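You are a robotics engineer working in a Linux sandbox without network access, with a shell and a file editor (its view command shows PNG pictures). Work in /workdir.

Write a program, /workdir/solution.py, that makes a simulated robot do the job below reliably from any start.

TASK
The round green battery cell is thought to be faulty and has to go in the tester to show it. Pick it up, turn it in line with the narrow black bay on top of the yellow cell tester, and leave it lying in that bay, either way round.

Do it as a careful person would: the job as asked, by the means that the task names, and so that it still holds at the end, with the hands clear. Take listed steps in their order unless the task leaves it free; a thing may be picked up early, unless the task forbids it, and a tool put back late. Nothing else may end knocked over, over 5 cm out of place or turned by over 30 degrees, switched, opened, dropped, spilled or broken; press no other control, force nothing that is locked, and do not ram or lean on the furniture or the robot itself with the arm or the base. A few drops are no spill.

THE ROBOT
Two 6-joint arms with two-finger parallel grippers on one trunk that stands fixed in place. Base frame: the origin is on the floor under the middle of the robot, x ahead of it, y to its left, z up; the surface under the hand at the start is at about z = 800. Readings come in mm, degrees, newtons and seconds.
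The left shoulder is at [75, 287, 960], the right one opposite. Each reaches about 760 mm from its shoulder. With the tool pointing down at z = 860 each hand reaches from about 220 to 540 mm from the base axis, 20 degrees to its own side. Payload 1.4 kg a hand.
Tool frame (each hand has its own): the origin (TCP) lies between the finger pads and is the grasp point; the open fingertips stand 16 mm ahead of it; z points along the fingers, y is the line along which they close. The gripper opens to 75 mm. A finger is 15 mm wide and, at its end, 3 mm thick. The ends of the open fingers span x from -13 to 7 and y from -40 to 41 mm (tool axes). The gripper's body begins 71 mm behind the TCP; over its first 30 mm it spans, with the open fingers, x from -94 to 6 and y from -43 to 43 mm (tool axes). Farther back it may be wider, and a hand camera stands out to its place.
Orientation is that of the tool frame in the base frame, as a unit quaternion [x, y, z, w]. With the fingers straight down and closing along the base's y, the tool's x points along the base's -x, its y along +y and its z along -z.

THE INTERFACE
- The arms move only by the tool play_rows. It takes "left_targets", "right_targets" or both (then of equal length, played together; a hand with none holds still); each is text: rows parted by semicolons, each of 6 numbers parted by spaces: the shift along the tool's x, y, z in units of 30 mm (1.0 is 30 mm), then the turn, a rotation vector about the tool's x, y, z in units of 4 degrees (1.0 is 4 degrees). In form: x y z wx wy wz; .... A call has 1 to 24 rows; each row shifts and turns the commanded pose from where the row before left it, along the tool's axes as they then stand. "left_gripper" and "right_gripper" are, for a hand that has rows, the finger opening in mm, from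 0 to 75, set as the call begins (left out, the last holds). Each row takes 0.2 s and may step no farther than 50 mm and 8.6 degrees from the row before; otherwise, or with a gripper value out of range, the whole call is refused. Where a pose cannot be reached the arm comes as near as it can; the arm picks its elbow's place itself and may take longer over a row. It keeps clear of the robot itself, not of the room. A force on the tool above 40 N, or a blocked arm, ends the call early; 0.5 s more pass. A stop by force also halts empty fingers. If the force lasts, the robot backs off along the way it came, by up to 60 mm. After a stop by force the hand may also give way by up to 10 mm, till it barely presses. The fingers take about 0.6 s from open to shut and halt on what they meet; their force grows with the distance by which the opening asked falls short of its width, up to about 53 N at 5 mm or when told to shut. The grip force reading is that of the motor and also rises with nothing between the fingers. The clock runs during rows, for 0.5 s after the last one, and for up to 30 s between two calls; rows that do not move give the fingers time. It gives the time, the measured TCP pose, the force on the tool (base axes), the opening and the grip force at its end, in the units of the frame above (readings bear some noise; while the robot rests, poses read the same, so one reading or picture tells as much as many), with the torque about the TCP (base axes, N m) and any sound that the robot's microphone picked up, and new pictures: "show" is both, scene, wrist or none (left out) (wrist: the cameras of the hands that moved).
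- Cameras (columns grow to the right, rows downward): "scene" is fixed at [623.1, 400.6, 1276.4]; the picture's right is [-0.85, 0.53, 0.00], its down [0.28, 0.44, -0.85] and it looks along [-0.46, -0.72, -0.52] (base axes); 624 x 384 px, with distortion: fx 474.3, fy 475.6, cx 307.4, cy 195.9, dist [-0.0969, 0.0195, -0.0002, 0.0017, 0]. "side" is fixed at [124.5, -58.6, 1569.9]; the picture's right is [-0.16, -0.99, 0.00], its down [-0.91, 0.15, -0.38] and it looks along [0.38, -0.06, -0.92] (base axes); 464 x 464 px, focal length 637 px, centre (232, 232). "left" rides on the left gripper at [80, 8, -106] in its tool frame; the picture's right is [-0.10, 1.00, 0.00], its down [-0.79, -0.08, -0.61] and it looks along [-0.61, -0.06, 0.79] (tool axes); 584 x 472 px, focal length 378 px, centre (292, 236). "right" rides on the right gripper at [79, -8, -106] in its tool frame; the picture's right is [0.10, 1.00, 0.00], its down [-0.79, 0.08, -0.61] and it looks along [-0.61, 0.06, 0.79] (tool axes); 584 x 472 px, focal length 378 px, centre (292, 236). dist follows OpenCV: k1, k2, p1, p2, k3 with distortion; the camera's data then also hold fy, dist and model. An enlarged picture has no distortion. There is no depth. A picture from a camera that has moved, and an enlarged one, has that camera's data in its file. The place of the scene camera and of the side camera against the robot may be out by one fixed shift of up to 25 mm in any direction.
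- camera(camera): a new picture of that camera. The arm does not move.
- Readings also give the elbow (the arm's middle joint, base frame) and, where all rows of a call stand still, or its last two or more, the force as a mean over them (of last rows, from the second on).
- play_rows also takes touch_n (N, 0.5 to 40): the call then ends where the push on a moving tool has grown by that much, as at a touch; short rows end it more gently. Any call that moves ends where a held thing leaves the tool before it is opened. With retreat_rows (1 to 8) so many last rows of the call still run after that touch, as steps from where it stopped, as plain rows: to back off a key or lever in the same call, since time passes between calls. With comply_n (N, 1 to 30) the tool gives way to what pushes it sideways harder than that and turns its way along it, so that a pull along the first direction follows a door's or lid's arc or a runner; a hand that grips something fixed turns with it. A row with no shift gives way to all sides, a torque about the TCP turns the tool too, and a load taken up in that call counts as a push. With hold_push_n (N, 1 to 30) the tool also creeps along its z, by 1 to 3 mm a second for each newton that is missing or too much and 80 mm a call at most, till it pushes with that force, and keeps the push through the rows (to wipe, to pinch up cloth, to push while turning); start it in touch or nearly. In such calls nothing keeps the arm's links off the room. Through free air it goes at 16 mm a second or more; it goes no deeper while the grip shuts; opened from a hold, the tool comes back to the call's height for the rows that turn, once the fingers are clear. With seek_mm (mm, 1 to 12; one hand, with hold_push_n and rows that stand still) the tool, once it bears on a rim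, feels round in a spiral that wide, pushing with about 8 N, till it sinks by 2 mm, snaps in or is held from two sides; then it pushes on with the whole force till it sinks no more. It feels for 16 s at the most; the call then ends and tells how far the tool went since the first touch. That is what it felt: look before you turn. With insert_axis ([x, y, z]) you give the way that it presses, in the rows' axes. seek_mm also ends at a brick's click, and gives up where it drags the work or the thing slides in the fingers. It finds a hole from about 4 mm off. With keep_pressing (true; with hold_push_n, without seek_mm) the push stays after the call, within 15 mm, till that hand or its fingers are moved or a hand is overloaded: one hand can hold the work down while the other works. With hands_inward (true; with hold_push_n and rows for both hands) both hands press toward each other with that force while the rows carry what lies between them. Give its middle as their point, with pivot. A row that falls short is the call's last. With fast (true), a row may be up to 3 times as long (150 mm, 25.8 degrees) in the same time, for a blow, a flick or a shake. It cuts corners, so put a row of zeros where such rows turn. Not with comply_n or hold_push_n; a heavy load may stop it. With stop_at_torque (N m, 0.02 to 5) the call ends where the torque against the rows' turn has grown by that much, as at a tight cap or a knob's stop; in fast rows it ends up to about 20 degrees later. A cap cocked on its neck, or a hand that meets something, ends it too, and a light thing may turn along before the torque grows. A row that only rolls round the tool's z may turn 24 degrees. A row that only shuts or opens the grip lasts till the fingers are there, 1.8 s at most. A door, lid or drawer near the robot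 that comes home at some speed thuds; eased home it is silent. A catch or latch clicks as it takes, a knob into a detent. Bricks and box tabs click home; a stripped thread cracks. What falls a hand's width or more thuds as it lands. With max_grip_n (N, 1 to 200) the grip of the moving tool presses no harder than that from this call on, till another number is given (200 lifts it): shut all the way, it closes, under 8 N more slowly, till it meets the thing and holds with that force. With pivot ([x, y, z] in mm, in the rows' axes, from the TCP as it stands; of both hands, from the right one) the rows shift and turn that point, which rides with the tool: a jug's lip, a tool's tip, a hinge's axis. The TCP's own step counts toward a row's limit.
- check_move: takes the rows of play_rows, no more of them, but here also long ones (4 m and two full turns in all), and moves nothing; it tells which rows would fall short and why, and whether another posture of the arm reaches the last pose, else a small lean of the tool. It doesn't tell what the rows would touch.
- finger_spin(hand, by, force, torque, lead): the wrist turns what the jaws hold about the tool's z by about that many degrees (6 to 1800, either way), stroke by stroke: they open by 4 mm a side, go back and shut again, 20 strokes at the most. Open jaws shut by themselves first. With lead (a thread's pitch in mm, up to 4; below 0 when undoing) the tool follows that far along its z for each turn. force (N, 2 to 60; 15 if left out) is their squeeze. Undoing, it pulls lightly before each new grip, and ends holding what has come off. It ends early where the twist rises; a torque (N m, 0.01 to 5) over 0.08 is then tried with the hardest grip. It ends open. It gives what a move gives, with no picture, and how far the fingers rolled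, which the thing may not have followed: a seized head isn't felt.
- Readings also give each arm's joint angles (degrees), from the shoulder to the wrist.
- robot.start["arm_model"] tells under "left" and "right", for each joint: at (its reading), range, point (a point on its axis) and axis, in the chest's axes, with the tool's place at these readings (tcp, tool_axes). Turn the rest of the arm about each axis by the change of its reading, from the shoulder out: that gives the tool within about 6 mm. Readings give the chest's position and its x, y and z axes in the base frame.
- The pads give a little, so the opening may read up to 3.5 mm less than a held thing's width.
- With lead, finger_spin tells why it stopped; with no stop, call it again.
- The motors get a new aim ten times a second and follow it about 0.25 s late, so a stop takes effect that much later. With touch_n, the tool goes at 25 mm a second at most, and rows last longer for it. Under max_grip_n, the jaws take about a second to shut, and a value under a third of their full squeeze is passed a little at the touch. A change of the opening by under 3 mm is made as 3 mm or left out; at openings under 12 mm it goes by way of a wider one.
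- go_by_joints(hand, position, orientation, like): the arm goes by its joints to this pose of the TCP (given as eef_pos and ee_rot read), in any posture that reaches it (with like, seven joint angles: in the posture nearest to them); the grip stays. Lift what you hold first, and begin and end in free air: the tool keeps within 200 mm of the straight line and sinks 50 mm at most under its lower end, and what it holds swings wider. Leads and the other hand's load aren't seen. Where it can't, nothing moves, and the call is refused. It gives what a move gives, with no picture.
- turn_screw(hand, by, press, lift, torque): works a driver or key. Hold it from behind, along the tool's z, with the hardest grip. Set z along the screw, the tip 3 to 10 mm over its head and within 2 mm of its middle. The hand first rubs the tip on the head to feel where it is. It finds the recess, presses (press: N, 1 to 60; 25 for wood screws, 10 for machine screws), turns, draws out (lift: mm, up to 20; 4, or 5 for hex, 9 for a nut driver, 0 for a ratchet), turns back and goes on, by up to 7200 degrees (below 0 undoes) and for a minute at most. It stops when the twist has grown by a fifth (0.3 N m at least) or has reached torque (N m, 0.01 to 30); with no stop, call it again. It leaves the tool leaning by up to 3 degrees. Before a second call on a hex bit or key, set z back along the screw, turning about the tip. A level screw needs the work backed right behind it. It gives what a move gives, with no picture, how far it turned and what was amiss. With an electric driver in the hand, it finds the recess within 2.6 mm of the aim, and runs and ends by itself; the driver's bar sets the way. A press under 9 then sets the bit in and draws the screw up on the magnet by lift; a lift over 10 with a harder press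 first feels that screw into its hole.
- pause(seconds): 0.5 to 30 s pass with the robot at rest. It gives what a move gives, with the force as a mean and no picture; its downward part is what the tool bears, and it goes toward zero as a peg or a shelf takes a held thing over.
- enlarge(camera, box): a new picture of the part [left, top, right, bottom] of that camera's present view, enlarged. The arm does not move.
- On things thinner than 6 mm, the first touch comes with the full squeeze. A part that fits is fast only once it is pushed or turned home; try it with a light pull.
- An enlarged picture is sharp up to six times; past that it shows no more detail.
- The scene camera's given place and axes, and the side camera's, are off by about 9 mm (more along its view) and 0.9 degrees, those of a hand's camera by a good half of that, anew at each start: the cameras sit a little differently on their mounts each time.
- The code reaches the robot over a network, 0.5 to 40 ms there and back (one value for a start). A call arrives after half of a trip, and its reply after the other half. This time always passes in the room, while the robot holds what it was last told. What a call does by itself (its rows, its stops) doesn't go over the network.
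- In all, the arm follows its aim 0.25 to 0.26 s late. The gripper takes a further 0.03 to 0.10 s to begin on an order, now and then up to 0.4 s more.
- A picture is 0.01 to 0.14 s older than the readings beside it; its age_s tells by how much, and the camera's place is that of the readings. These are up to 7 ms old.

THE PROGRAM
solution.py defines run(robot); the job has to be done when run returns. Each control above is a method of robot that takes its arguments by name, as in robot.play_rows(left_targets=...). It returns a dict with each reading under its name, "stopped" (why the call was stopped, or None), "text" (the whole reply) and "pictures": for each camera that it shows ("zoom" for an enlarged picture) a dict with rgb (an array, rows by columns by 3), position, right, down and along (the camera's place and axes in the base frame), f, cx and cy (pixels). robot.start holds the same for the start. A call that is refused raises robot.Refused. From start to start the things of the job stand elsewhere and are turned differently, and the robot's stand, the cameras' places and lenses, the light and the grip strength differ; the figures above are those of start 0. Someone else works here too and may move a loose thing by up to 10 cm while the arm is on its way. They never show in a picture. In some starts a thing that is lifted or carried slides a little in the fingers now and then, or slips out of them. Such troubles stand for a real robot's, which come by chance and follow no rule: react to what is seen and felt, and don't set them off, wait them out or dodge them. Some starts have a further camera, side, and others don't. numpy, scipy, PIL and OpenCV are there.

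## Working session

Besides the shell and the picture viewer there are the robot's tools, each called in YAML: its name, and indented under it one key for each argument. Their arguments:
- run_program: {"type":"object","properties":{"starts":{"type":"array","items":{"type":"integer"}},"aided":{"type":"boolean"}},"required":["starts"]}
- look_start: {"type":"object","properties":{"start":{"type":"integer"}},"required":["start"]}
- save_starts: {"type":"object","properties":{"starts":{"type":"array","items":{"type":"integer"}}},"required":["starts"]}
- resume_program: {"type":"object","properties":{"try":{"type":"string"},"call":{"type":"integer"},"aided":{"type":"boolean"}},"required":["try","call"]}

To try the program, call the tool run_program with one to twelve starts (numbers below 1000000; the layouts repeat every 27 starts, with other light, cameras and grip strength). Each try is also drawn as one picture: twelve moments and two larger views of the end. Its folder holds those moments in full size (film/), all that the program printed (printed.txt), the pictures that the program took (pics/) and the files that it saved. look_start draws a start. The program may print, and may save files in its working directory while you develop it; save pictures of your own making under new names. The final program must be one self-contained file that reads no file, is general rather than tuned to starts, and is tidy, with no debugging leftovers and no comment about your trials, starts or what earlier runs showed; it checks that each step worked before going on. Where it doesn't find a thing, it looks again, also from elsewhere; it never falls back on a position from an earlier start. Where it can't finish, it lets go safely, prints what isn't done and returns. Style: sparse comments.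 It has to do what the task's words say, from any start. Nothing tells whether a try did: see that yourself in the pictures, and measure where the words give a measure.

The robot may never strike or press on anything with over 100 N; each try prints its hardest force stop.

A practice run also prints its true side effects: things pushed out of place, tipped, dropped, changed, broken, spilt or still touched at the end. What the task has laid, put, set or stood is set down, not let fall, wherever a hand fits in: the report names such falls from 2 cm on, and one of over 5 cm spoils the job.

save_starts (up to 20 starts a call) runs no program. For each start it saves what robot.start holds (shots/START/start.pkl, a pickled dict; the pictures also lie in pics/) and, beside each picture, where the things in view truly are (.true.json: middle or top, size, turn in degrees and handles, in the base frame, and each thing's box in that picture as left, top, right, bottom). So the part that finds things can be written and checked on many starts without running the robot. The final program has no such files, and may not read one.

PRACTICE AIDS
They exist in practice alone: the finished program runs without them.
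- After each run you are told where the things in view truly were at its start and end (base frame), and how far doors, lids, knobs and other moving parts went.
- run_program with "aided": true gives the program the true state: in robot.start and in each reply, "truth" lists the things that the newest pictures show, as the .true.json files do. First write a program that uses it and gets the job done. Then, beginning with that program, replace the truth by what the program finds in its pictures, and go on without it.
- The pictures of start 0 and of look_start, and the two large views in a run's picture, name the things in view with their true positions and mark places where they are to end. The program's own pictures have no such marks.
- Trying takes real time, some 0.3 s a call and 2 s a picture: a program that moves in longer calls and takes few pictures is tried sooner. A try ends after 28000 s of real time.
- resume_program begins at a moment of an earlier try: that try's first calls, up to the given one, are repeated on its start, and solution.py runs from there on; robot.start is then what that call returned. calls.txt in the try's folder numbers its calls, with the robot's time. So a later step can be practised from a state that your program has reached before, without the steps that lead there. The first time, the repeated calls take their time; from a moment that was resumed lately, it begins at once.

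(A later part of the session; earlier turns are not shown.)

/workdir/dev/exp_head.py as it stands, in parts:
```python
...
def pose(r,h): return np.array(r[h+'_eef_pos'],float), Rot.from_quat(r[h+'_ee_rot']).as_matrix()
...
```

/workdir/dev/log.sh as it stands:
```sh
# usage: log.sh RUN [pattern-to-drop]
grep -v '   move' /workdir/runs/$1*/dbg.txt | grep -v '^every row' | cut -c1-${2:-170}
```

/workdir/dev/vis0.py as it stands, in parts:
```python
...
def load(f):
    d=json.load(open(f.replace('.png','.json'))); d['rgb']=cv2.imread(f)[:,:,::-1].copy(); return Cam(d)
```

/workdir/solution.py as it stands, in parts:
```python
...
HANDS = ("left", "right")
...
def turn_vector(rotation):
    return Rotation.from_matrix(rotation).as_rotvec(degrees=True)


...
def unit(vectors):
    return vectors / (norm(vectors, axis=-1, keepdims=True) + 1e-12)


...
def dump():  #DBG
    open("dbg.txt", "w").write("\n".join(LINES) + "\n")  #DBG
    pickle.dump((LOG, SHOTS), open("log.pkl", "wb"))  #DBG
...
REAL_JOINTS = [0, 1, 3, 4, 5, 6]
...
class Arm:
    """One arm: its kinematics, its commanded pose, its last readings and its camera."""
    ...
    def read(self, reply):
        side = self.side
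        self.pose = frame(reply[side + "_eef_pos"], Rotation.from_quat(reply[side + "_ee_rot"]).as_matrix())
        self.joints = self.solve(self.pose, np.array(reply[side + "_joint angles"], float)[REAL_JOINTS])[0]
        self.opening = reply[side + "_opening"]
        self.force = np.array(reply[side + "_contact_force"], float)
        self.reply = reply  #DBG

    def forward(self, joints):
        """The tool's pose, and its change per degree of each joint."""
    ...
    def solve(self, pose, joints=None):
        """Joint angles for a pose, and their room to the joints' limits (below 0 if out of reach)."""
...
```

run_program:
  starts: [10,20]
  aided: true

```text
start 10: the program ran to its end; ended at 140 s after 133 calls; force stops 0; side effects: none; picture: runs/017_start10/film.png
truly, at the start (base frame, mm): rechargeable cell middle [607.0, 9.0, 807.0], turned 64.0 degrees; tester bay top [638.0, 134.0, 822.0], turned 0.0 degrees; tester spring contact middle [613.0, 134.0, 829.0], slid to -0.0 (shut 0.0, open 4.0); right thumb cap middle [594.0, -481.0, 837.0], turned -90.0 degrees; controller direction pad middle [594.0, -435.0, 826.0], slid to -0.0 (shut 0.0, open 2.0); rechargeable cell middle [518.0, -100.0, 807.0], turned -90.0 degrees; controller power button middle [600.0, -458.0, 826.0], slid to -0.0 (shut 0.0, open 2.0); cell tester middle [638.0, 110.0, 817.0], turned 0.0 degrees; game controller middle [594.0, -460.0, 818.0], turned -90.0 degrees; left thumb cap middle [617.0, -418.0, 837.0], turned -90.0 degrees; teal button middle [610.0, -506.0, 826.0], slid to -0.0 (shut 0.0, open 2.0); load test button middle [665.0, 90.0, 825.0], slid to -0.0 (shut 0.0, open 3.0); parts scale middle [625.0, 310.0, 809.0], turned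 -90.0 degrees; circuit board middle [580.0, -610.0, 809.0], turned -82.0 degrees; orange button middle [627.0, -506.0, 826.0], slid to -0.0 (shut 0.0, open 2.0); direction pad middle [577.0, -98.0, 806.0], turned -90.0 degrees
truly, at the end (base frame, mm): rechargeable cell middle [638.0, 135.0, 829.0], turned 0.0 degrees; tester bay top [637.0, 135.0, 822.0], turned 0.0 degrees; tester spring contact middle [610.0, 135.0, 829.0], slid to 1.4 (shut 0.0, open 4.0); cell tester middle [637.0, 111.0, 817.0], turned 0.0 degrees; load test button middle [664.0, 91.0, 825.0], slid to -0.0 (shut 0.0, open 3.0); parts scale tare button middle [539.0, 255.0, 819.0], slid to -0.0 (shut 0.0, open 2.0); parts scale middle [625.0, 310.0, 809.0], turned -90.0 degrees; direction pad middle [577.0, -98.0, 806.0], turned -90.0 degrees; rechargeable cell middle [518.0, -100.0, 807.0], turned -90.0 degrees; direction pad middle [594.0, -124.0, 806.0], turned -65.0 degrees; rechargeable cell middle [764.0, -40.0, 807.0], turned -63.0 degrees; charge button middle [828.0, 190.0, 827.0], slid to -0.0 (shut 0.0, open 3.0); battery pack middle [652.0, -140.0, 805.0], turned -89.0 degrees; flex film bag middle [609.0, -168.0, 841.0], its own corners [[584.0, -131.0, 842.0], [588.0, -208.0, 837.0], [627.0, -198.0, 842.0], [636.0, -134.0, 841.0]], 100% lying open; battery cover middle [634.0, -151.0, 805.0], turned -91.0 degrees; mini screwdriver middle [687.0, -147.0, 805.0], turned -90.0 degrees
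truly, parts that move: tester spring contact slides from 0 (shut) to 4 (open) mm: -0 at the start, -0 to 1.5 on the way, 1.4 at the end; controller direction pad slides from 0 (shut) to 2 (open) mm: -0 at the start, -0 to -0 on the way, -0 at the end; controller power button slides from 0 (shut) to 2 (open) mm: -0 at the start, -0 to -0 on the way, -0 at the end; teal button slides from 0 (shut) to 2 (open) mm: -0 at the start, -0 to -0 on the way, -0 at the end; load test button slides from 0 (shut) to 3 (open) mm: -0 at the start, -0 to -0 on the way, -0 at the end; orange button slides from 0 (shut) to 2 (open) mm: -0 at the start, -0 to -0 on the way, -0 at the end; right trigger slides from 0 (shut) to 5 (open) mm: -0 at the start, -0 to -0 on the way, -0 at the end; organiser latch turns from 0 (shut) to 80 (open) degrees: -0 at the start, -0 to -0 on the way, -0 at the end
The green cell lies in the tester's bay.

start 20: the program ran to its end; ended at 134 s after 143 calls; force stops 0; side effects: none; picture: runs/017_start20/film.png
truly, at the start (base frame, mm): rechargeable cell middle [395.0, -117.0, 807.0], turned 35.0 degrees; tester bay top [534.0, 34.0, 822.0], turned 0.0 degrees; rechargeable cell middle [414.0, -200.0, 807.0], turned -90.0 degrees; parts scale tare button middle [489.0, 155.0, 819.0], slid to -0.0 (shut 0.0, open 2.0); tester spring contact middle [509.0, 34.0, 829.0], slid to -0.0 (shut 0.0, open 4.0); direction pad middle [527.0, -198.0, 806.0], turned -90.0 degrees; compartment divider middle [539.0, -243.0, 821.0], turned -90.0 degrees; direction pad middle [544.0, -224.0, 806.0], turned -65.0 degrees; flex film bag middle [559.0, -268.0, 841.0], its own corners [[534.0, -231.0, 842.0], [538.0, -308.0, 837.0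], [577.0, -298.0, 842.0], [586.0, -234.0, 841.0]], 100% lying open; cell tester middle [534.0, 10.0, 817.0], turned 0.0 degrees; flex film bag middle [566.0, -277.0, 840.0], its own corners [[531.0, -226.0, 841.0], [534.0, -323.0, 835.0], [598.0, -326.0, 841.0], [601.0, -233.0, 837.0]], 100% lying open; load test button middle [561.0, -10.0, 825.0], slid to -0.0 (shut 0.0, open 3.0); organiser lid middle [587.0, -303.0, 849.0], turned to -0.0 degrees (shut 0.0, open 185.0); battery cover middle [584.0, -251.0, 805.0], turned -91.0 degrees; compartment divider middle [539.0, -359.0, 821.0], turned -90.0 degrees; round four-way contact pad middle [547.0, -343.0, 803.0], turned -90.0 degrees
truly, at the end (base frame, mm): rechargeable cell middle [532.0, 36.0, 829.0], turned 2.0 degrees; tester bay top [531.0, 34.0, 822.0], turned 2.0 degrees; tester spring contact middle [505.0, 33.0, 829.0], slid to 1.4 (shut 0.0, open 4.0); cell tester middle [532.0, 10.0, 817.0], turned 2.0 degrees; load test button middle [560.0, -9.0, 825.0], slid to -0.0 (shut 0.0, open 3.0); parts scale tare button middle [489.0, 155.0, 819.0], slid to -0.0 (shut 0.0, open 2.0); parts scale middle [575.0, 210.0, 809.0], turned -90.0 degrees; direction pad middle [527.0, -198.0, 806.0], turned -90.0 degrees; rechargeable cell middle [414.0, -200.0, 807.0], turned -90.0 degrees; direction pad middle [544.0, -224.0, 806.0], turned -65.0 degrees; compartment divider middle [539.0, -243.0, 821.0], turned -90.0 degrees; rechargeable cell middle [714.0, -140.0, 807.0], turned -63.0 degrees; charge button middle [778.0, 90.0, 827.0], slid to -0.0 (shut 0.0, open 3.0); flex film bag middle [559.0, -268.0, 841.0], its own corners [[534.0, -231.0, 842.0], [538.0, -308.0, 837.0], [577.0, -298.0, 842.0], [586.0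, -234.0, 841.0]], 100% lying open; battery pack middle [602.0, -240.0, 805.0], turned -89.0 degrees; battery cover middle [584.0, -251.0, 805.0], turned -91.0 degrees
truly, parts that move: parts scale tare button slides from 0 (shut) to 2 (open) mm: -0 at the start, -0 to -0 on the way, -0 at the end; tester spring contact slides from 0 (shut) to 4 (open) mm: -0 at the start, -0 to 1.4 on the way, 1.4 at the end; load test button slides from 0 (shut) to 3 (open) mm: -0 at the start, -0 to -0 on the way, -0 at the end; organiser lid turns from 0 (shut) to 185 (open) degrees: -0 at the start, -0 to -0 on the way, -0 at the end; charge button slides from 0 (shut) to 3 (open) mm: -0 at the start, -0 to -0 on the way, -0 at the end
The green cell lies in the tester's bay.
```

```bash
cd /workdir && sh dev/log.sh 017_start20 190
```

```text
fingers left [-0.85 -0.55 -8.06  0.33 -0.22 -0.01] 0.9
fingers right [ 5.64  1.56  0.06  0.11  0.05 -0.06] 0.99
survey tester [540.92  -3.06 822.  ] [0. 0. 0.] cell [ 397.56 -124.47  807.1 ] [   0.     0.  -145.1]
plan True right (30, 0, False) [ 397.56 -124.47  807.1 ] [ 0.   0.  34.9] [540.92  21.04 829.1 ] [0. 0. 0.]
tester [536.15  12.7  827.41] [-1.2 -1.4  1.1] 0.96 291
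tester [535.31  13.58 827.91] [-1.3 -1.5  1. ] 0.94 291
cell [ 399.74 -118.92  806.53] [-0.5 -0.3 35.2] rough [(1.0, 76), (1.0, 76)] fine [(0.99, 75), (1.0, 76)] 0.41
refined (30, 0, False) [ 399.74 -118.92  806.53] [ 0.   0.  35.2] [534.73  37.83 828.53] [0. 0. 1.]
OFFSET [-138.29 -153.89  -20.63] [ 1.2  0.2 34.2]
miss [-43.2  -3.6  82.2] [ -3.6  -3.6 -92.8   0.6  -0.2   0.1]
cell [ 397.   -114.93  807.23] [-0.4 -0.2 35.4] rough [(1.0, 76), (1.0, 76)] fine [(0.99, 75), (0.99, 75)] 0.81
miss [-13.   -4.6  22.6] [  0.   -4.6 -26.1   0.5   0.2  -0. ]
cell [ 397.02 -114.67  807.8 ] [-0.4 -0.3 35.4] rough [(0.96, 73)] fine [(0.99, 75)] 0.81
miss [-12.5  -1.3  22.4] [ -0.4  -1.3 -25.7   0.3   0.1  -0.5]
cell [ 396.45 -113.8   807.71] [-0.1 -0.4 35.4] rough [(0.95, 72)] fine [(0.96, 73)] 0.81
miss [ 0.2 -1.1  0.2] [-0.3 -1.1 -0.1  0.1 -0.1 -0.4]
gripped 12.5 53.5 [-1.5 -1.1  0. ]
tester [534.04  14.14 828.54] [-1.3 -1.5  0.9] 0.97 293
cell [536.26  39.76 853.65] [-0.8 -2.   1.1] rough [(1.0, 36)] fine [(1.0, 38)] 0.81
held [ 2.27 -0.02 13.12] [ 180.   -29.7 -179.9] 12.5
OFFSET [ 3.3   0.9  25.62] [ 0.3 -0.4  0.1]
tester [534.29  14.05 828.39] [-1.4 -1.5  0.8] 0.99 276
cell [535.79  40.93 859.61] [-0.8 -2.3  1.1] rough [(1.0, 37)] fine [(0.97, 37)] 0.81
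held [ 2.12 -0.   13.4 ] [ 180.   -29.6 -179.9] 12.5
OFFSET [ 2.73  1.99 31.8 ] [ 0.6 -0.8  0.3]
tester [534.37  13.83 828.19] [-1.2 -1.4  1. ] 0.98 272
cell [530.88  36.9  852.09] [-1.7 -0.8  1.3] rough [(1.0, 37)] fine [(1.0, 38)] 0.81
held [ 2.23 -0.02 13.21] [-180.   -29.6 -180. ] 12.5
OFFSET [-2.5  -1.49 24.46] [-0.6  0.6  0.4]
tester [535.01  13.63 828.68] [-1.3 -1.5  0.7] 0.97 255
cell [537.11  39.6  844.33] [-1.4  1.3  1. ] rough [(0.79, 26)] fine [(0.62, 21)] 0.81
unmoved 0.63
held [ 2.21 -0.03 13.21] [-180.   -29.7  180. ] 12.5
OFFSET [ 1.36  1.45 15.73] [-0.1 -0.   0.1]
tester [533.72  13.01 828.19] [-1.2 -1.4  2. ] 0.99 265
cell [535.45  37.36 847.22] [-1.4 -1.7  0.8] rough [(0.95, 35)] fine [(0.97, 37)] 0.81
held [ 2.17 -0.   13.29] [-180.   -29.6  180. ] 12.5
OFFSET [ 3.06 -0.22 19.46] [-0.3 -0.3 -1.3]
tester [534.04  12.88 828.24] [-1.3 -1.4  2. ] 0.98 287
cell [530.84  37.33 851.08] [-1.3 -0.7  2. ] rough [(1.0, 37)] fine [(0.95, 36)] 0.81
held [ 2.67 -0.05 12.4 ] [-180.   -30.1  180. ] 12.5
OFFSET [-1.79 -0.09 23.46] [ 0.1  0.8 -0. ]
tester [533.21  13.9  828.18] [-1.4 -1.4  2.2] 0.97 272
cell [532.68  36.99 846.84] [-1.3 -1.8  2. ] rough [(1.0, 37)] fine [(0.97, 37)] 0.81
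held [ 2.18 -0.01 13.28] [-180.   -29.6  180. ] 12.5
OFFSET [ 0.83 -1.48 19.21] [ 0.1 -0.4 -0.2]
tester [532.16  15.11 827.83] [-1.4 -1.3  2.5] 0.98 273
cell [530.75  37.75 846.28] [-1.9 -1.2  2.3] rough [(1.0, 37)] fine [(0.84, 32)] 0.81
unmoved 0.84
held [ 2.18 -0.02 13.28] [180.  -29.6 180. ] 12.5
OFFSET [-0.01 -1.86 18.99] [-0.6  0.2 -0.2]
tester [533.28  14.28 828.37] [-1.3 -1.4  2.3] 0.96 256
cell [530.93  39.92 847.  ] [-1.3 -1.5  2.4] rough [(0.92, 33)] fine [(0.82, 31)] 0.81
unmoved 0.82
held [ 2.17 -0.01 13.28] [-180.   -29.7  180. ] 12.5
OFFSET [-0.76  1.18 19.16] [ 0.  -0.3  0.1]
   press [-0.2  2.   4.3] lead [-1.8 -2.8 -4.6] F [-4.8 -4.1 -0.2]
   press [0.3 1.5 4.1] lead [-2.3 -2.3 -8.4] F [-6.5 -5.6 -0.1]
   press [0.1 1.1 3.4] lead [ -2.1  -1.9 -11.7] F [4.4 4.2 3. ]
   press [0.3 1.3 2.3] lead [ -2.3  -2.1 -14.6] F [2.  2.9 4.3]
   press [ 0.2  1.  -0.7] lead [ -2.2  -1.8 -15.6] F [1.5 2.9 5.7]
   pressed [ 0.2  1.  -0.7] lead [ -2.2  -1.8 -15.6] F [1.5 2.9 5.7]
tester [533.1   12.95 828.15] [-1.1 -1.3  2.5] 0.96 239
OFFSET [0.22 2.45 9.33] [ 0.4 -0.8 -0.2]
OFFSET [0.22 2.45 9.33] [ 0.4 -0.8 -0.2]
tester [533.15  12.76 828.63] [-1.3 -1.4  2.5] 0.97 286
tips [-0.4 -0.  -0.7]
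   press [-1.3  0.4  4.7] lead [ 1.8 -0.7  0.7] F [-6.3 -6.5 -1.1]
   press [0.5 0.1 4.6] lead [-0.  -0.4 -3.2] F [1.6 2.4 1.4]
   press [0.8 0.2 2.7] lead [-0.3 -0.5 -5.3] F [2.8 2.6 0.9]
   press [0.6 0.5 2.4] lead [-0.1 -0.8 -9. ] F [4.5 3.6 3.5]
   press [0.3 0.7 1.9] lead [  0.2  -1.  -12.5] F [-0.8 -0.3  3.5]
   press [0.7 0.2 1.7] lead [ -0.2  -0.5 -16.3] F [3.8 3.5 5.7]
   press [0.6 0.6 1.4] lead [ -0.1  -0.9 -20. ] F [0.8 1.8 5.8]
   press [0.7 0.6 1.4] lead [ -0.2  -0.9 -24. ] F [5.2 4.1 6.5]
   press [0.7 0.5 1. ] lead [ -0.2  -0.8 -27.6] F [2.5 3.5 9.7]
   press [0.6 0.6 0.9] lead [ -0.1  -0.9 -31.5] F [1.1 0.8 9.9]
   press [0.7 0.6 0.7] lead [ -0.2  -0.9 -35.3] F [-3.1 -1.3  9.7]
   pressed [1.3 1.1 0.2] lead [ -0.8  -1.4 -38.8] F [ 1.1  2.3 11.3]
tips after [ 1.5  0.7 -0.2]
tester [533.45  13.22 827.82] [-1.3 -1.4  2.4] 0.97 307
cell [534.14  39.64 833.78] [-0.2  0.   2.5] rough [(0.82, 62)] fine [(0.75, 57)] 0.81
OFFSET [1.94 2.13 6.52] [1.1 1.4 0.2]
```

```bash
cd /workdir && awk '/^gripped/{f=1} f' runs/017_start20/dbg.txt | grep -E '   move|OFFSET' | cut -c1-250 | head -70
```

```text
   move 4 err [-3.6 -0.6 -3.5] [-0.1  0.6 -0. ] need [-0.   -5.54 -4.36  9.9   0.    0.  ] went [ 0.21 -5.43 -3.81  9.85  0.1   0.12] lag [ 0.03 -0.76 -0.99  0.58 -0.04  0.19] F [ 0.2 -0.4 -2.4]
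   move 1 err [0.8 0.3 1.5] [0.1 0.  0.2] need [-0.18 -0.13 -0.52  0.    0.    0.  ] went [-0.22 -0.1  -0.95  0.44 -0.04  0.11] lag [-0.16 -0.78 -0.56  0.14  0.    0.08] F [-1.  -0.8 -1.7]
   move 18 err [1.8 2.  7.1] [-0.3 -0.4  0.4] need [ 11.14  52.59 -87.5   39.69  23.23  39.7 ] went [ 11.16  53.48 -90.72  41.49  23.2   39.99] lag [ 0.06 -0.82  2.66 -1.66  0.16  0.17] F [5.1 3.9 0.2]
   move 1 err [1.2 1.8 2.8] [-0.3 -0.4  0.3] need [-0.04 -0.91  3.27 -1.8   0.    0.  ] went [ 0.02 -0.86  2.68 -1.83 -0.02 -0.09] lag [-0.   -1.72  2.34 -1.53  0.18  0.27] F [ 3.9  3.3 -0.4]
OFFSET [ 3.3   0.9  25.62] [ 0.3 -0.4  0.1]
   move 1 err [2.2 1.2 1.4] [-0.3 -0.3  0. ] need [ 0.13 -0.45  1.08  0.    0.    0.  ] went [ 0.1   0.07 -0.13  0.26  0.07  0.12] lag [ 0.1  -2.24  2.96 -1.79  0.11  0.15] F [ 2.8  1.5 -0.9]
   move 1 err [1.7 1.7 1.5] [-0.4 -0.3 -0.1] need [ 0.05 -0.34  0.85  0.    0.    0.  ] went [ 0.05 -0.25  0.48 -0.3  -0.1  -0.06] lag [ 0.1  -2.01  2.12 -1.25  0.21  0.21] F [ 5.4  4.9 -0.5]
   move 1 err [0.8 0.5 1.3] [-0.3 -0.2 -0.1] need [-0.02 -0.3   0.8   0.    0.    0.  ] went [-0.04 -0.48  0.93 -0.27 -0.   -0.  ] lag [ 0.11 -1.75  1.62 -0.98  0.21  0.21] F [6.3 4.7 0. ]
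   move 1 err [-0.6 -0.2 -0.3] [-0.2  0.  -0.1] need [ 0.01 -0.02  0.27  0.    0.    0.  ] went [ 0.02 -0.4   1.08 -0.41 -0.02  0.08] lag [ 0.11 -1.37  0.81 -0.57  0.23  0.14] F [-5.6 -5.8 -2.6]
   move 1 err [2.1 1.9 7.4] [-0.5 -0.4 -0. ] need [-0.02  0.57 -1.21  0.69  0.    0.  ] went [-0.    1.22 -3.97  2.14 -0.01 -0.11] lag [ 0.09 -1.17  3.08 -1.92  0.24  0.25] F [-3.4 -3.1 -0.7]
   move 1 err [ 1.1  0.4 -1.7] [-0.3 -0.1 -0.1] need [-0.01 -0.63  2.75 -1.45  0.    0.  ] went [-0.07 -0.67  3.26 -2.17 -0.05  0.02] lag [ 0.15 -1.89  1.24 -0.84  0.29  0.23] F [-5.  -4.4 -3.6]
   move 1 err [2.4 2.  7.7] [-0.6 -0.7  0.1] need [ 0.04  0.03 -0.51  0.72  0.    0.  ] went [ 0.08  0.08 -2.1   1.33  0.13  0.04] lag [ 0.11 -1.94  2.33 -1.34  0.16  0.19] F [-0.1 -1.4 -1.2]
OFFSET [ 2.73  1.99 31.8 ] [ 0.6 -0.8  0.3]
   move 2 err [-0.8 -0.1 -4.1] [-0.2  0.1 -0.3] need [0.01 0.38 0.71 0.   0.   0.  ] went [ 0.02 -0.27  2.9  -1.5  -0.12  0.01] lag [ 0.11 -0.43 -0.43  0.16  0.28  0.18] F [-1.6 -1.  -1.4]
   move 1 err [ 3.3  2.3 13. ] [-0.9 -0.9  0.2] need [-0.04  0.68 -2.25  1.56  0.    0.  ] went [-0.08  0.77 -5.05  2.93 -0.    0.04] lag [ 0.14 -0.52  1.86 -1.21  0.28  0.14] F [-5.2 -4.  -0.9]
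   move 2 err [0.8 0.7 3.5] [-0.4 -0.2 -0.1] need [ 0.03 -0.09  2.8  -1.37  0.    0.  ] went [ 0.04 -0.24  2.38 -1.21  0.02 -0.03] lag [ 0.14 -1.22  2.17 -1.47  0.27  0.17] F [1.7 0.2 0. ]
   move 1 err [ 0.9  1.3 -1.5] [-0.4 -0.2 -0.1] need [-0.    0.26  0.18  0.    0.    0.  ] went [ 0.04 -0.05  1.23 -1.17  0.02  0.04] lag [ 0.09 -0.07  0.7  -0.3   0.25  0.13] F [2.8 1.2 1.5]
   move 1 err [1.1 0.9 0.2] [-0.3 -0.1 -0.2] need [-0.04  0.2  -0.82  1.02  0.    0.  ] went [-0.04  0.49 -1.4   1.05  0.01 -0.02] lag [ 0.09 -0.37  0.77 -0.23  0.24  0.15] F [-2.4 -2.6 -1.2]
   move 1 err [ 0.4  0.7 -0.5] [-0.2  0.  -0.3] need [ 0.   -0.27  0.52  0.    0.    0.  ] went [ 0.04 -0.06  0.24 -0.02  0.02 -0.06] lag [ 0.06 -1.43  1.55 -0.2   0.21  0.2 ] F [4.5 2.9 0.5]
   move 1 err [-1.9 -1.9  0.2] [ 0.1  0.6 -0.5] need [-0.03 -0.22  0.31  0.    0.    0.  ] went [-0.09 -0.27  0.17  0.79 -0.13 -0.05] lag [ 0.12 -1.38  1.69 -0.99  0.35  0.26] F [-2.7 -2.2 -1.3]
OFFSET [-2.5  -1.49 24.46] [-0.6  0.6  0.4]
   move 1 err [0.9 1.9 2.1] [-0.1 -0.3 -0.3] need [-0.04 -0.44  1.97 -2.25  0.    0.  ] went [ 0.09  0.33  0.06 -1.31  0.19  0.12] lag [-0.01 -2.15  3.6  -2.03  0.16  0.14] F [3.9 2.6 0.3]
   move 1 err [2.  1.6 1.1] [-0.1 -0.4 -0. ] need [-0.08 -0.77  1.92 -0.94  0.    0.  ] went [-0.1  -0.07  0.4  -0.49 -0.02  0.11] lag [-0.07 -2.62  3.28 -2.    0.18  0.03] F [ 6.1  3.7 -0.9]
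   move 1 err [1.9 1.6 1.1] [-0.1 -0.4 -0. ] need [ 0.01 -0.4   0.9   0.    0.    0.  ] went [ 0.01 -0.05  0.1  -0.05  0.    0.01] lag [-0.07 -2.27  2.55 -1.5   0.18  0.02] F [5.9 3.8 0.2]
   move 1 err [1.1 0.8 0.7] [-0.  -0.4 -0. ] need [ 0.   -0.38  0.87  0.    0.    0.  ] went [ 0.02 -0.58  1.22 -0.57  0.1   0.01] lag [-0.08 -1.72  1.4  -0.94  0.08  0.02] F [ 6.   5.3 -0.8]
   move 1 err [-0.7 -0.7  0.8] [-0.  -0.1 -0.2] need [ 0.01 -0.19  0.46  0.    0.    0.  ] went [-0.04 -0.99  1.84 -0.69 -0.17 -0.1 ] lag [-0.03 -0.93  0.03 -0.25  0.25  0.11] F [ 7.4  5.6 -1.4]
   move 1 err [0.6 0.9 6.4] [-0.2 -0.5  0. ] need [ 0.02  0.9  -1.61  0.85  0.    0.  ] went [ 0.06  0.46 -2.05  1.18  0.07  0.08] lag [-0.07  0.35 -0.03 -0.53  0.18  0.03] F [-2.4 -2.6  0.2]
   move 1 err [ 2.2  1.2 -4.3] [ 0.2 -0.1  0. ] need [-0.03  0.67 -0.03  0.    0.    0.  ] went [-0.04  1.88 -1.37  0.08  0.17  0.15] lag [-0.06 -0.85  1.32 -0.61  0.   -0.12] F [ 8.7  6.5 -0.4]
OFFSET [ 1.36  1.45 15.73] [-0.1 -0.   0.1]
   move 1 err [-0.2  0.2 -2.9] [ 0.  -0.  -0.2] need [-0.03 -1.1   1.07  0.    0.    0.  ] went [-0.01 -1.21  1.94 -0.74 -0.   -0.01] lag [-0.08 -1.58  0.87  0.13  0.01 -0.12] F [ 3.6  3.9 -1.2]
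   move 1 err [0.1 0.1 6.3] [-0.1 -0.2 -0.2] need [-0.02  0.12 -0.87  0.73  0.    0.  ] went [-0.01  0.02 -2.07  1.79  0.03 -0.07] lag [-0.09 -0.64  1.57 -0.84 -0.02 -0.05] F [-4.8 -4.  -0.8]
   move 1 err [ 0.8 -0.3 -5. ] [ 0.  -0.1 -0.2] need [ 0.    0.11  1.18 -1.05  0.    0.  ] went [-0.07 -0.08  2.69 -2.48 -0.   -0.05] lag [-0.01 -0.46  0.24  0.48 -0.02 -0.  ] F [3.7 3.5 0.9]
   move 1 err [-0.6 -0.4  6. ] [ 0.  -0.  -0.2] need [ 0.08  0.18 -1.51  1.42  0.    0.  ] went [ 0.06  0.17 -2.88  2.83 -0.03  0.09] lag [ 0.16 -0.45  1.11 -0.82  0.02 -0.09] F [-5.8 -4.  -3.2]
   move 1 err [-0.8 -1.4 -4.8] [ 0.4  0.1 -0.3] need [-0.   -0.    1.38 -1.4   0.    0.  ] went [-0.   -0.33  3.05 -2.43  0.21  0.  ] lag [ 0.16 -0.13 -0.06  0.1  -0.19 -0.1 ] F [3.7 3.  0. ]
   move 1 err [0.1 1.5 4.8] [ 0.  -0.2 -0.3] need [ 0.06  0.34 -1.67  1.02  0.    0.  ] went [ 0.16  0.97 -3.97  2.55 -0.05 -0.04] lag [ 0.07 -0.75  1.74 -1.32 -0.15 -0.06] F [-5.  -3.9 -1. ]
   move 1 err [ 1.  -0.7 -1.4] [ 0.1 -0.1 -0.1] need [-0.1  -0.62  2.29 -1.52  0.    0.  ] went [-0.26 -0.68  2.73 -1.99 -0.12  0.01] lag [ 0.08 -1.53  1.31 -0.95 -0.02 -0.07] F [-1.1 -0.2 -1.1]
OFFSET [ 3.06 -0.22 19.46] [-0.3 -0.3 -1.3]
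   move 1 err [-0.   2.1 -3.1] [-0.1  0.   0.1] need [-0.01 -1.66  2.15 -0.75 -0.89 -1.07] went [ 0.13 -1.12  1.8  -0.93 -0.93 -0.89] lag [-0.06 -2.07  1.67 -0.78 -0.32 -0.41] F [ 3.4  4.5 -1.3]
   move 1 err [-1.6 -0.5 -0.4] [0.  0.2 0. ] need [-0.16 -0.68  0.63  0.    0.    0.  ] went [-0.11 -1.12  1.52 -0.24 -0.03 -0.07] lag [-0.11 -1.47  0.78 -0.53 -0.29 -0.34] F [6.8 6.  0.8]
   move 1 err [-0.6 -0.3 -0.6] [-0.1 -0.1  0.1] need [-0.06  0.28 -0.56  0.    0.    0.  ] went [-0.03 -0.13  0.38 -0.54  0.03 -0.09] lag [-0.14 -0.22 -0.67  0.01 -0.32 -0.25] F [-0.3 -0.4 -0.5]
   move 1 err [0.8 0.8 2.4] [-0.3 -0.4  0.2] need [-0.01  0.71 -1.54  0.96  0.    0.  ] went [ 0.01  0.11 -0.77  0.23  0.05  0.04] lag [-0.16  0.38 -1.44  0.84 -0.37 -0.29] F [-3.7 -3.4 -2.4]
   move 1 err [1.4 1.6 6.9] [-0.3 -0.4  0.2] need [-0.01  0.6  -0.77  0.73  0.    0.  ] went [ 0.03  0.83 -2.64  1.82  0.01  0.03] lag [-0.19  0.16  0.43 -0.25 -0.38 -0.31] F [-5.8 -4.4 -1.5]
   move 1 err [0.4 0.6 1.4] [-0.1  0.   0.1] need [-0.03 -0.23  1.87 -1.09  0.    0.  ] went [-0.05  0.12  0.87 -0.48 -0.12 -0.05] lag [-0.18 -1.03  1.93 -0.96 -0.25 -0.27] F [2.5 1.5 0.5]
   move 1 err [-0.6 -0.  -1.2] [ 0.1  0.3 -0. ] need [-0.02 -0.35  1.   -0.61  0.    0.  ] went [ 0.03  0.04  0.42 -0.11  0.06  0.08] lag [-0.22 -1.42  2.32 -1.46 -0.31 -0.34] F [2.8 3.5 0.3]
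OFFSET [-1.79 -0.09 23.46] [ 0.1  0.8 -0. ]
   move 1 err [1.1 1.3 0.7] [-0.5  0.2  0.3] need [-0.09 -0.76  2.33 -2.19  0.    0.  ] went [-0.06 -0.15  1.01 -1.64 -0.05 -0.07] lag [-0.25 -2.04  3.07 -2.02 -0.26 -0.28] F [3.9 3.5 0.8]
   move 1 err [0.7 0.3 0.6] [-0.3  0.3  0.2] need [-0.04 -0.25  0.56  0.    0.    0.  ] went [-0.05 -0.17  0.31  0.    0.01 -0.02] lag [-0.24 -2.    1.99 -1.55 -0.28 -0.25] F [-2.2 -1.8 -1.1]
   move 1 err [0.7 0.5 0.9] [-0.3  0.2  0.2] need [ 0.02 -0.07  0.23  0.    0.    0.  ] went [ 0.04 -0.12  0.19 -0.16  0.08  0.  ] lag [-0.26 -1.88  1.8  -1.39 -0.35 -0.26] F [3.3 3.1 0.4]
   move 1 err [0.7 0.5 0.9] [-0.5  0.2  0.3] need [ 0.   -0.05  0.25  0.    0.    0.  ] went [-0.03 -0.16  0.32 -0.23 -0.1  -0.02] lag [-0.23 -1.82  1.69 -1.16 -0.25 -0.24] F [ 4.1  3.6 -0.2]
   move 1 err [-0.8  0.2 -0.5] [-0.4  0.3  0.1] need [ 0.   -0.05  0.25  0.    0.    0.  ] went [ 0.08 -0.42  1.08 -0.5   0.04 -0.02] lag [-0.31 -1.56  0.86 -0.66 -0.29 -0.22] F [ 1.2 -0.6 -1.7]
   move 1 err [1.5 0.4 2.8] [-0.7 -0.2  0.6] need [-0.07  0.04 -0.15  0.    0.    0.  ] went [-0.16 -0.34  0.08 -0.41 -0.1   0.1 ] lag [-0.22 -1.18  0.12 -0.25 -0.19 -0.32] F [ 0.3  0.9 -1.3]
   move 1 err [-0.8 -0.6 -0.8] [-0.  0.  0.] need [ 0.23  0.63 -0.7   0.74  0.6   0.  ] went [ 0.23  0.1   0.51  0.06  0.54 -0.14] lag [-0.07  0.19 -1.08  0.43  0.18 -0.18] F [-4.3 -4.4 -1.5]
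OFFSET [ 0.83 -1.48 19.21] [ 0.1 -0.4 -0.2]
   move 1 err [2.6 1.2 8.7] [-0.2 -0.6  0.4] need [ 0.16  0.97 -2.27  1.67  0.    0.  ] went [ 0.09  1.44 -5.    3.28  0.    0.15] lag [ 0.   -0.28  1.65 -1.17  0.18 -0.34] F [-5.2 -4.5 -0.3]
   move 2 err [-0.1 -0.7 -2.6] [0.4 0.  0. ] need [ 0.07 -0.49  2.75 -1.6   0.    0.  ] went [ 0.09 -0.28  2.9  -1.73  0.21 -0.04] lag [-0.01 -1.33  1.6  -1.15 -0.03 -0.3 ] F [4.6 3.6 0.1]
   move 1 err [ 0.5 -0.5 -1.7] [ 0.  -0.1  0. ] need [ 0.05 -0.27  0.01  0.    0.    0.  ] went [-0.09 -0.37  0.57 -0.54 -0.28 -0.21] lag [ 0.12 -1.24  1.03 -0.61  0.25 -0.1 ] F [ 6.9  4.5 -0.5]
   move 1 err [-0.4 -0.8 -0.6] [ 0.2  0.  -0.2] need [ 0.07  0.18 -0.76  0.67  0.    0.  ] went [ 0.07  0.07 -0.43  0.59  0.13 -0.03] lag [ 0.12 -0.29  0.21 -0.44  0.12 -0.06] F [-1.7 -1.8 -0.6]
   move 1 err [-0.4 -0.8 -0.7] [ 0.2  0.  -0.2] need [ 0.03  0.07 -0.24  0.    0.    0.  ] went [ 0.   -0.    0.03 -0.03  0.    0.  ] lag [ 0.15 -0.22 -0.05 -0.41  0.12 -0.06] F [-1.4 -3.  -0.2]
   move 1 err [0.3 0.6 2.3] [ 0.  -0.2  0. ] need [ 0.03  0.06 -0.23  0.    0.    0.  ] went [ 0.05  0.19 -0.97  0.49 -0.01  0.12] lag [ 0.13 -0.35  0.69 -0.9   0.13 -0.18] F [-4.5 -4.3 -1.8]
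   move 1 err [-1.  -0.6 -1.8] [ 0.4  0.3 -0.3] need [-0.03  0.19  0.08  0.    0.    0.  ] went [ 0.01  0.39  0.01  0.24  0.06 -0.12] lag [ 0.09 -0.42  1.25 -1.14  0.07 -0.06] F [-10.5  -9.8  -2.2]
OFFSET [-0.01 -1.86 18.99] [-0.6  0.2 -0.2]
   move 1 err [ 0.8  0.2 -2.9] [ 0.2 -0.6 -0. ] need [ 0.14 -0.51  0.77 -0.73  0.    0.  ] went [ 0.13 -1.04  2.57 -2.39  0.09 -0.05] lag [ 0.16 -0.73 -0.54  0.41 -0.02 -0.01] F [ 4.   1.9 -1. ]
   move 1 err [0.9 0.5 3.1] [ 0.2 -0.6 -0. ] need [ 0.04  0.53 -1.8   1.65  0.    0.  ] went [ 0.02  0.34 -2.02  1.69  0.01  0.02] lag [ 0.18  0.31 -0.83  0.48 -0.03 -0.03] F [3.7 1.5 0.4]
   move 1 err [-1.2 -0.8 -0.5] [ 0.6 -0.1 -0.1] need [0.02 0.22 0.17 0.   0.   0.  ] went [0.06 0.06 0.53 0.1  0.13 0.16] lag [ 0.14  0.47 -0.68  0.38 -0.16 -0.19] F [-4.1 -4.4 -1.6]
   move 1 err [ 0.3 -0.2  2.5] [ 0.2  0.  -0. ] need [-0.19  0.17 -0.45  0.   -0.63  0.  ] went [-0.19  0.56 -1.79  1.03 -0.53 -0.11] lag [-0.06  0.07  0.15 -0.65 -0.36 -0.08] F [-3.1 -2.  -0.9]
   move 1 err [ 0.6  0.5 -1.2] [ 0.1 -0.1  0.1] need [ 0.04 -0.46  1.5  -1.16  0.    0.  ] went [ 0.04 -0.18  1.25 -1.22  0.03  0.12] lag [-0.06 -1.04  0.9  -0.59 -0.38 -0.2 ] F [1.8 2.  0.3]
   move 1 err [ 0.9  0.3 -1.4] [ 0.1 -0.1  0.1] need [ 0.   -0.33  0.35  0.    0.    0.  ] went [-0.04  0.05 -0.05 -0.01 -0.02 -0.03] lag [-0.02 -1.42  1.31 -0.57 -0.37 -0.17] F [5.3 5.1 0.6]
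   move 1 err [ 0.3  0.3 -0.9] [-0.  -0.3  0.2] need [ 0.04 -0.38  0.41  0.    0.    0.  ] went [ 0.05 -0.81  1.54 -0.97  0.05 -0.  ] lag [-0.04 -0.99  0.18  0.39 -0.42 -0.16] F [5.9 4.5 0.6]
OFFSET [-0.76  1.18 19.16] [ 0.  -0.3  0.1]
   move 4 err [-0.2  2.   4.3] [-0.4 -0.5  0.1] need [-0.14  0.37  1.51 -1.63  0.    0.  ] went [-0.01 -0.39  2.14 -2.17 -0.14 -0.05] lag [-0.17  0.61 -0.45  0.92 -0.28 -0.11] F [-4.8 -4.1 -0.2]
```

```bash
cd /workdir && cat > dev/t_far.py <<'EOF'
import sys,pickle,numpy as np,glob; sys.path[:0]=['/workdir','/workdir/dev']
from solution import *
class R: pass
name=sys.argv[1]; st=int(name.split('start')[1])
r=R(); r.start=pickle.load(open(f'/workdir/shots/{st}/start.pkl','rb'))
arms={s:Arm(r,s) for s in HANDS}
L,S=pickle.load(open(f'/workdir/runs/{name}/log.pkl','rb'))
print(arms['right'].limits.T)
for i,(side,cmd,rep) in enumerate(L):
    if not int(sys.argv[2])<=i<int(sys.argv[3]): continue
    a=arms[side]; a.read(rep)
    q=np.array(rep[side+'_joint angles'])[REAL_JOINTS]
    qc=a.solve(cmd,a.joints)[0]
    d=cmd[:3,3]-a.pose[:3,3]; u=unit((a.pose[:3,3]-a.shoulder)*(1,1,0))
    print(i,side,'t %.1f'%rep['time_s'],'read',q[1:4].round(1),'model',a.joints[1:4].round(1),'cmd',qc[1:4].round(1),'cmd r,z %.1f %.1f'%((cmd[:3,3]-a.shoulder)@u,cmd[2,3]),'lead r,z %.1f %.1f'%(d@u,d[2]),'Fr %.1f'%(a.force@u), round(rep[side+'_opening']))
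EOF
python dev/t_far.py 017_start20 20 75
```

```text
[[-148.  -88.    2.  -88.    2. -118.]
 [ 173.  118.  175.   88.  178.  118.]]
20 right t 41.7 read [64.9 33.1 56.9] model [64.9 33.1 56.9] cmd [63.2 34.7 55.9] cmd r,z 580.1 875.0 lead r,z 1.0 9.3 Fr 7.9 12
21 right t 43.0 read [64.4 34.4 56.4] model [64.5 34.1 56.5] cmd [63.1 35.  55.9] cmd r,z 579.2 873.7 lead r,z 1.6 9.6 Fr -7.9 12
22 right t 43.9 read [65.6 30.4 58.5] model [65.7 30.2 58.6] cmd [64.6 33.2 56.7] cmd r,z 579.9 868.5 lead r,z -1.1 -3.3 Fr -4.6 12
23 right t 44.9 read [65.  33.6 56.4] model [65.1 33.4 56.5] cmd [63.2 34.7 55.6] cmd r,z 581.3 875.4 lead r,z 2.0 12.7 Fr -6.6 12
24 right t 45.8 read [65.  31.5 57.7] model [65.1 31.3 57.8] cmd [63.2 33.7 56.4] cmd r,z 581.6 879.8 lead r,z 0.2 7.7 Fr -0.9 12
25 right t 47.1 read [64.7 34.6 56.1] model [64.9 34.2 56.3] cmd [64.4 33.8 56.4] cmd r,z 579.2 866.8 lead r,z 1.7 6.5 Fr -1.9 12
26 right t 48.0 read [65.  30.4 58.5] model [65.6 29.2 59.2] cmd [65.1 31.  58. ] cmd r,z 581.6 873.7 lead r,z -0.7 -3.7 Fr -6.6 12
27 right t 49.2 read [65.3 31.7 58. ] model [65.4 31.6 58. ] cmd [64.2 33.7 56.5] cmd r,z 579.5 869.6 lead r,z 0.2 1.7 Fr 1.5 12
28 right t 50.1 read [65.3 32.9 56.8] model [65.4 32.8 56.8] cmd [65.3 33.5 56.5] cmd r,z 578.5 860.2 lead r,z -1.2 -2.7 Fr 3.0 12
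29 right t 51.1 read [65.7 31.8 57.6] model [65.9 31.4 57.9] cmd [65.5 32.1 57.7] cmd r,z 578.4 864.3 lead r,z -1.2 -0.3 Fr -3.5 12
30 right t 52.0 read [65.6 32.  57.6] model [65.8 31.6 57.9] cmd [64.4 33.2 57.7] cmd r,z 576.6 869.5 lead r,z -2.3 5.6 Fr 5.3 12
31 right t 53.0 read [65.6 31.6 58.8] model [65.5 31.8 58.6] cmd [64.1 33.5 57.7] cmd r,z 575.9 870.0 lead r,z 0.3 5.4 Fr -3.5 12
32 right t 54.1 read [65.5 32.4 57. ] model [65.9 31.9 57.3] cmd [63.7 35.5 55.3] cmd r,z 578.9 866.1 lead r,z -1.2 3.4 Fr 4.7 12
33 right t 55.0 read [65.4 33.  56.5] model [65.8 32.3 56.8] cmd [63.2 35.5 54.8] cmd r,z 581.3 871.5 lead r,z 0.5 9.8 Fr 7.1 12
34 right t 56.0 read [65.4 33.  56.5] model [65.7 32.4 56.8] cmd [63.5 34.9 55.3] cmd r,z 581.3 871.5 lead r,z 0.5 9.8 Fr 7.0 12
35 right t 56.9 read [65. 34. 56.] model [65.2 33.6 56.2] cmd [63.4 35.  55.3] cmd r,z 581.1 871.4 lead r,z 1.5 10.1 Fr 8.0 12
36 right t 57.9 read [64.1 35.6 55.5] model [64.2 35.4 55.5] cmd [63.2 35.4 55.3] cmd r,z 579.8 870.7 lead r,z 2.4 9.3 Fr 9.3 12
37 right t 58.8 read [64.7 33.3 56.8] model [64.6 33.4 56.7] cmd [65.  33.3 56.2] cmd r,z 581.0 864.5 lead r,z 1.6 -2.5 Fr -3.5 12
38 right t 59.7 read [66.1 32.7 56.4] model [66.5 32.  56.8] cmd [65.7 33.3 56.2] cmd r,z 579.9 858.0 lead r,z -0.9 1.7 Fr 10.9 12
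39 right t 60.9 read [65.  34.4 55.8] model [65.3 33.9 56.1] cmd [63.7 34.8 56.2] cmd r,z 577.7 868.5 lead r,z -1.1 10.3 Fr 5.2 12
40 right t 61.9 read [65.3 31.9 57.9] model [65.3 31.9 57.9] cmd [64.7 33.4 57. ] cmd r,z 577.8 865.9 lead r,z -1.2 -1.5 Fr -6.2 12
41 right t 62.8 read [65.1 34.8 55.3] model [65.2 34.6 55.4] cmd [64.8 34.8 55.9] cmd r,z 577.3 858.7 lead r,z -2.0 2.6 Fr 5.0 12
42 right t 63.8 read [65.2 32.  58. ] model [65.4 31.7 58.2] cmd [65.  32.8 57.4] cmd r,z 578.2 866.3 lead r,z 0.1 -0.8 Fr -7.0 12
43 right t 64.8 read [65.1 34.7 55.8] model [65.1 34.7 55.8] cmd [65.  34.7 55.9] cmd r,z 577.4 857.6 lead r,z 0.0 1.3 Fr 4.8 12
44 right t 65.8 read [66.1 30.7 58.4] model [66.1 30.8 58.3] cmd [65.3 32.5 57. ] cmd r,z 580.2 865.1 lead r,z 0.4 -0.8 Fr -6.3 12
45 right t 66.7 read [65.4 33.3 56.4] model [65.4 33.5 56.3] cmd [63.8 34.8 55.4] cmd r,z 580.9 868.5 lead r,z 1.6 8.8 Fr -1.0 12
46 right t 67.8 read [64.1 35.5 55.3] model [64.3 35.3 55.4] cmd [62.2 36.9 54.6] cmd r,z 578.2 872.8 lead r,z 0.2 11.6 Fr 5.4 12
47 right t 68.7 read [62.9 37.2 54.9] model [63.1 36.8 55.2] cmd [61.7 37.6 54.6] cmd r,z 576.6 874.3 lead r,z 1.5 10.4 Fr 9.0 12
48 right t 69.7 read [63.  37.1 54.7] model [63.  37.2 54.6] cmd [62.8 36.5 54.6] cmd r,z 578.8 869.4 lead r,z 2.7 5.7 Fr -0.5 12
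49 right t 70.6 read [63.  36.5 54.8] model [63.1 36.4 54.8] cmd [63.5 35.  55.7] cmd r,z 579.1 869.8 lead r,z 1.2 3.1 Fr -5.0 12
50 right t 71.6 read [64.  33.6 56.8] model [63.9 33.8 56.7] cmd [64.1 34.2 56.4] cmd r,z 578.0 867.4 lead r,z -0.9 -3.8 Fr -7.3 12
51 right t 72.5 read [63.9 35.  56. ] model [64.1 34.6 56.2] cmd [63.  36.6 55.2] cmd r,z 575.8 865.9 lead r,z -1.7 0.2 Fr 2.9 12
52 right t 73.5 read [63.8 35.5 55.8] model [64.1 35.1 56.1] cmd [62.7 37.4 54.6] cmd r,z 575.8 865.5 lead r,z -0.5 2.4 Fr 4.3 12
53 right t 74.6 read [63.8 36.4 54.3] model [63.9 36.1 54.4] cmd [61.9 39.2 52.4] cmd r,z 579.2 865.7 lead r,z -0.2 4.9 Fr 5.2 12
54 right t 75.5 read [63.6 36.7 54.3] model [63.8 36.4 54.4] cmd [61.8 38.4 52.9] cmd r,z 580.4 870.7 lead r,z 2.0 10.0 Fr -2.8 12
55 right t 76.5 read [63.6 36.7 54.2] model [63.7 36.6 54.3] cmd [61.8 38.4 52.9] cmd r,z 580.4 870.7 lead r,z 1.9 9.7 Fr 4.5 12
56 right t 77.4 read [63.6 36.7 54.2] model [63.5 36.9 54.1] cmd [61.7 38.6 52.9] cmd r,z 579.8 870.5 lead r,z 1.2 9.5 Fr 5.4 12
57 right t 78.3 read [63.  38.  53.5] model [63.1 38.  53.6] cmd [61.5 38.8 52.9] cmd r,z 579.1 870.6 lead r,z 1.9 11.0 Fr 0.6 12
58 right t 79.3 read [62.7 38.1 53.2] model [62.7 38.1 53.2] cmd [61.6 38.2 52.9] cmd r,z 581.5 874.0 lead r,z 2.3 11.1 Fr 0.8 12
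59 right t 80.2 read [62.8 38.6 53.2] model [62.8 38.6 53.2] cmd [63.  37.5 53.6] cmd r,z 578.7 863.1 lead r,z 2.0 3.8 Fr -6.1 12
60 right t 81.3 read [64.1 33.9 56.3] model [64.3 33.6 56.5] cmd [64.  35.2 55.3] cmd r,z 578.8 864.4 lead r,z -1.0 -4.9 Fr -6.9 12
61 right t 82.5 read [64.  36.5 54.9] model [64.  36.5 54.8] cmd [62.7 38.1 53.6] cmd r,z 577.2 863.4 lead r,z 0.8 5.4 Fr 5.8 12
62 right t 83.4 read [63.6 37.1 54.2] model [63.6 37.1 54.2] cmd [62.4 38.1 53.6] cmd r,z 577.6 866.0 lead r,z 0.6 7.1 Fr 8.2 12
63 right t 84.3 read [63.7 36.7 54.8] model [63.7 36.6 54.8] cmd [63.4 36.8 54.4] cmd r,z 577.6 862.2 lead r,z 1.4 2.2 Fr -2.4 12
64 right t 85.3 read [63.7 36.7 54.8] model [63.7 36.6 54.8] cmd [63.5 36.6 54.4] cmd r,z 578.3 862.9 lead r,z 2.2 3.0 Fr -2.9 12
65 right t 86.2 read [63.7 36.  55.1] model [63.9 35.7 55.3] cmd [63.5 36.4 54.4] cmd r,z 579.1 863.6 lead r,z 1.6 0.7 Fr -6.2 12
66 right t 87.2 read [64.2 35.9 55.4] model [64.3 35.7 55.5] cmd [63.9 36.9 54.4] cmd r,z 576.4 857.3 lead r,z 0.6 -1.5 Fr -14.3 12
67 right t 88.3 read [63.1 38.6 52.8] model [63.2 38.3 53.1] cmd [62.5 37.7 53.5] cmd r,z 579.1 867.0 lead r,z 1.6 9.6 Fr 4.4 12
68 right t 89.2 read [63.6 36.2 54.9] model [63.6 36.2 54.8] cmd [63.9 35.4 55.3] cmd r,z 578.3 864.4 lead r,z 0.6 1.0 Fr 3.9 12
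69 right t 90.2 read [63.6 36.8 55. ] model [63.6 36.8 54.9] cmd [64.1 36.1 55.3] cmd r,z 575.4 858.6 lead r,z 0.2 -1.2 Fr -5.9 12
70 right t 91.1 read [64.1 35.1 55.9] model [64.2 35.  55.9] cmd [64.3 35.1 55.3] cmd r,z 578.7 861.8 lead r,z 1.9 -1.0 Fr -3.7 12
71 right t 92.1 read [63.9 36.4 54.7] model [64.  36.2 54.7] cmd [63.  37.1 54.1] cmd r,z 578.1 864.7 lead r,z 0.7 5.6 Fr 2.6 12
72 right t 93.0 read [63.7 36.9 54.3] model [64.1 36.2 54.7] cmd [62.6 37.5 54.1] cmd r,z 577.4 865.9 lead r,z -0.2 7.0 Fr 7.3 12
73 right t 93.9 read [62.9 38.3 53.5] model [63.3 37.7 53.7] cmd [62.3 37.9 54.1] cmd r,z 576.4 867.2 lead r,z -0.7 7.8 Fr 7.4 12
74 right t 95.7 read [63.  39.6 51.8] model [62.9 39.9 51.6] cmd [63.5 39.4 52.5] cmd r,z 575.1 849.1 lead r,z -3.1 -4.6 Fr -6.3 12
```

```bash
cd /workdir && cat > dev/t_lag.py <<'EOF'
import sys,pickle,numpy as np,glob,os; sys.path[:0]=['/workdir','/workdir/dev']
from solution import *
class R: pass
D=[]
for f in sorted(glob.glob('/workdir/runs/01[3-9]*/log.pkl')+glob.glob('/workdir/runs/02*/log.pkl')):
    name=f.split('/')[-2]; st=int(name.split('start')[1])
    if st>59: continue
    r=R(); r.start=pickle.load(open(f'/workdir/shots/{st}/start.pkl','rb'))
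    arms={s:Arm(r,s) for s in HANDS}
    L,S=pickle.load(open(f,'rb')); prev={}
    for i,(side,cmd,rep) in enumerate(L):
        a=arms[side]; a.read(rep)
        qc=a.solve(cmd,a.joints)[0]
        J=a.forward(a.joints)[1]
        e=np.r_[cmd[:3,3]-a.pose[:3,3],turn_vector(cmd[:3,:3]@a.pose[:3,:3].T)]
        D.append(dict(name=name,i=i,side=side,q=a.joints.copy(),qc=qc,J=J,e=e,F=a.force,prev=prev.get(side),op=a.opening,t=rep['time_s'],qr=np.array(rep[side+'_joint angles'])[REAL_JOINTS],M=np.array(rep[side+'_moment'])))
        prev[side]=(a.joints.copy(),qc)
pickle.dump(D,open('/workdir/dev/lag.pkl','wb'))
D=[d for d in D if abs(d['e'][2])<14]
q=np.array([d['q'] for d in D]); lag=np.array([d['qc']-d['q'] for d in D])
for lo,hi in [(0,30),(30,40),(40,50),(50,60),(60,80),(80,100),(100,120),(120,180)]:
    m=(q[:,2]>=lo)&(q[:,2]<hi)
    if m.sum(): print(lo,hi,m.sum(),'mean',lag[m].mean(0).round(2),'std',lag[m].std(0).round(2))
EOF
python dev/t_lag.py
```

```text
0 30 4 mean [ 0.07 -0.03  1.19 -0.05  0.13  0.16] std [0.08 0.65 1.1  1.62 0.12 0.12]
30 40 169 mean [-0.07 -0.53  0.4  -0.31 -0.04 -0.04] std [0.15 0.92 1.27 0.81 0.22 0.21]
40 50 79 mean [ 0.02  0.07 -0.22 -0.08  0.04 -0.12] std [0.17 0.72 0.83 0.77 0.24 0.22]
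50 60 133 mean [ 0.02  0.08 -0.05  0.03  0.01  0.02] std [0.21 0.71 0.56 0.45 0.27 0.25]
60 80 197 mean [ 0.01 -0.07 -0.07 -0.06  0.04  0.03] std [0.16 0.77 0.48 0.44 0.24 0.2 ]
80 100 21 mean [-0.01 -0.28 -0.16  0.17  0.17  0.01] std [0.22 0.71 0.49 0.46 0.34 0.28]
100 120 100 mean [-0.06 -0.12  0.12 -0.11 -0.1  -0.08] std [0.15 0.53 0.36 0.26 0.25 0.16]
120 180 19 mean [ 0.15 -0.1  -0.15  0.02  0.05  0.21] std [0.18 0.49 0.43 0.36 0.24 0.29]
```

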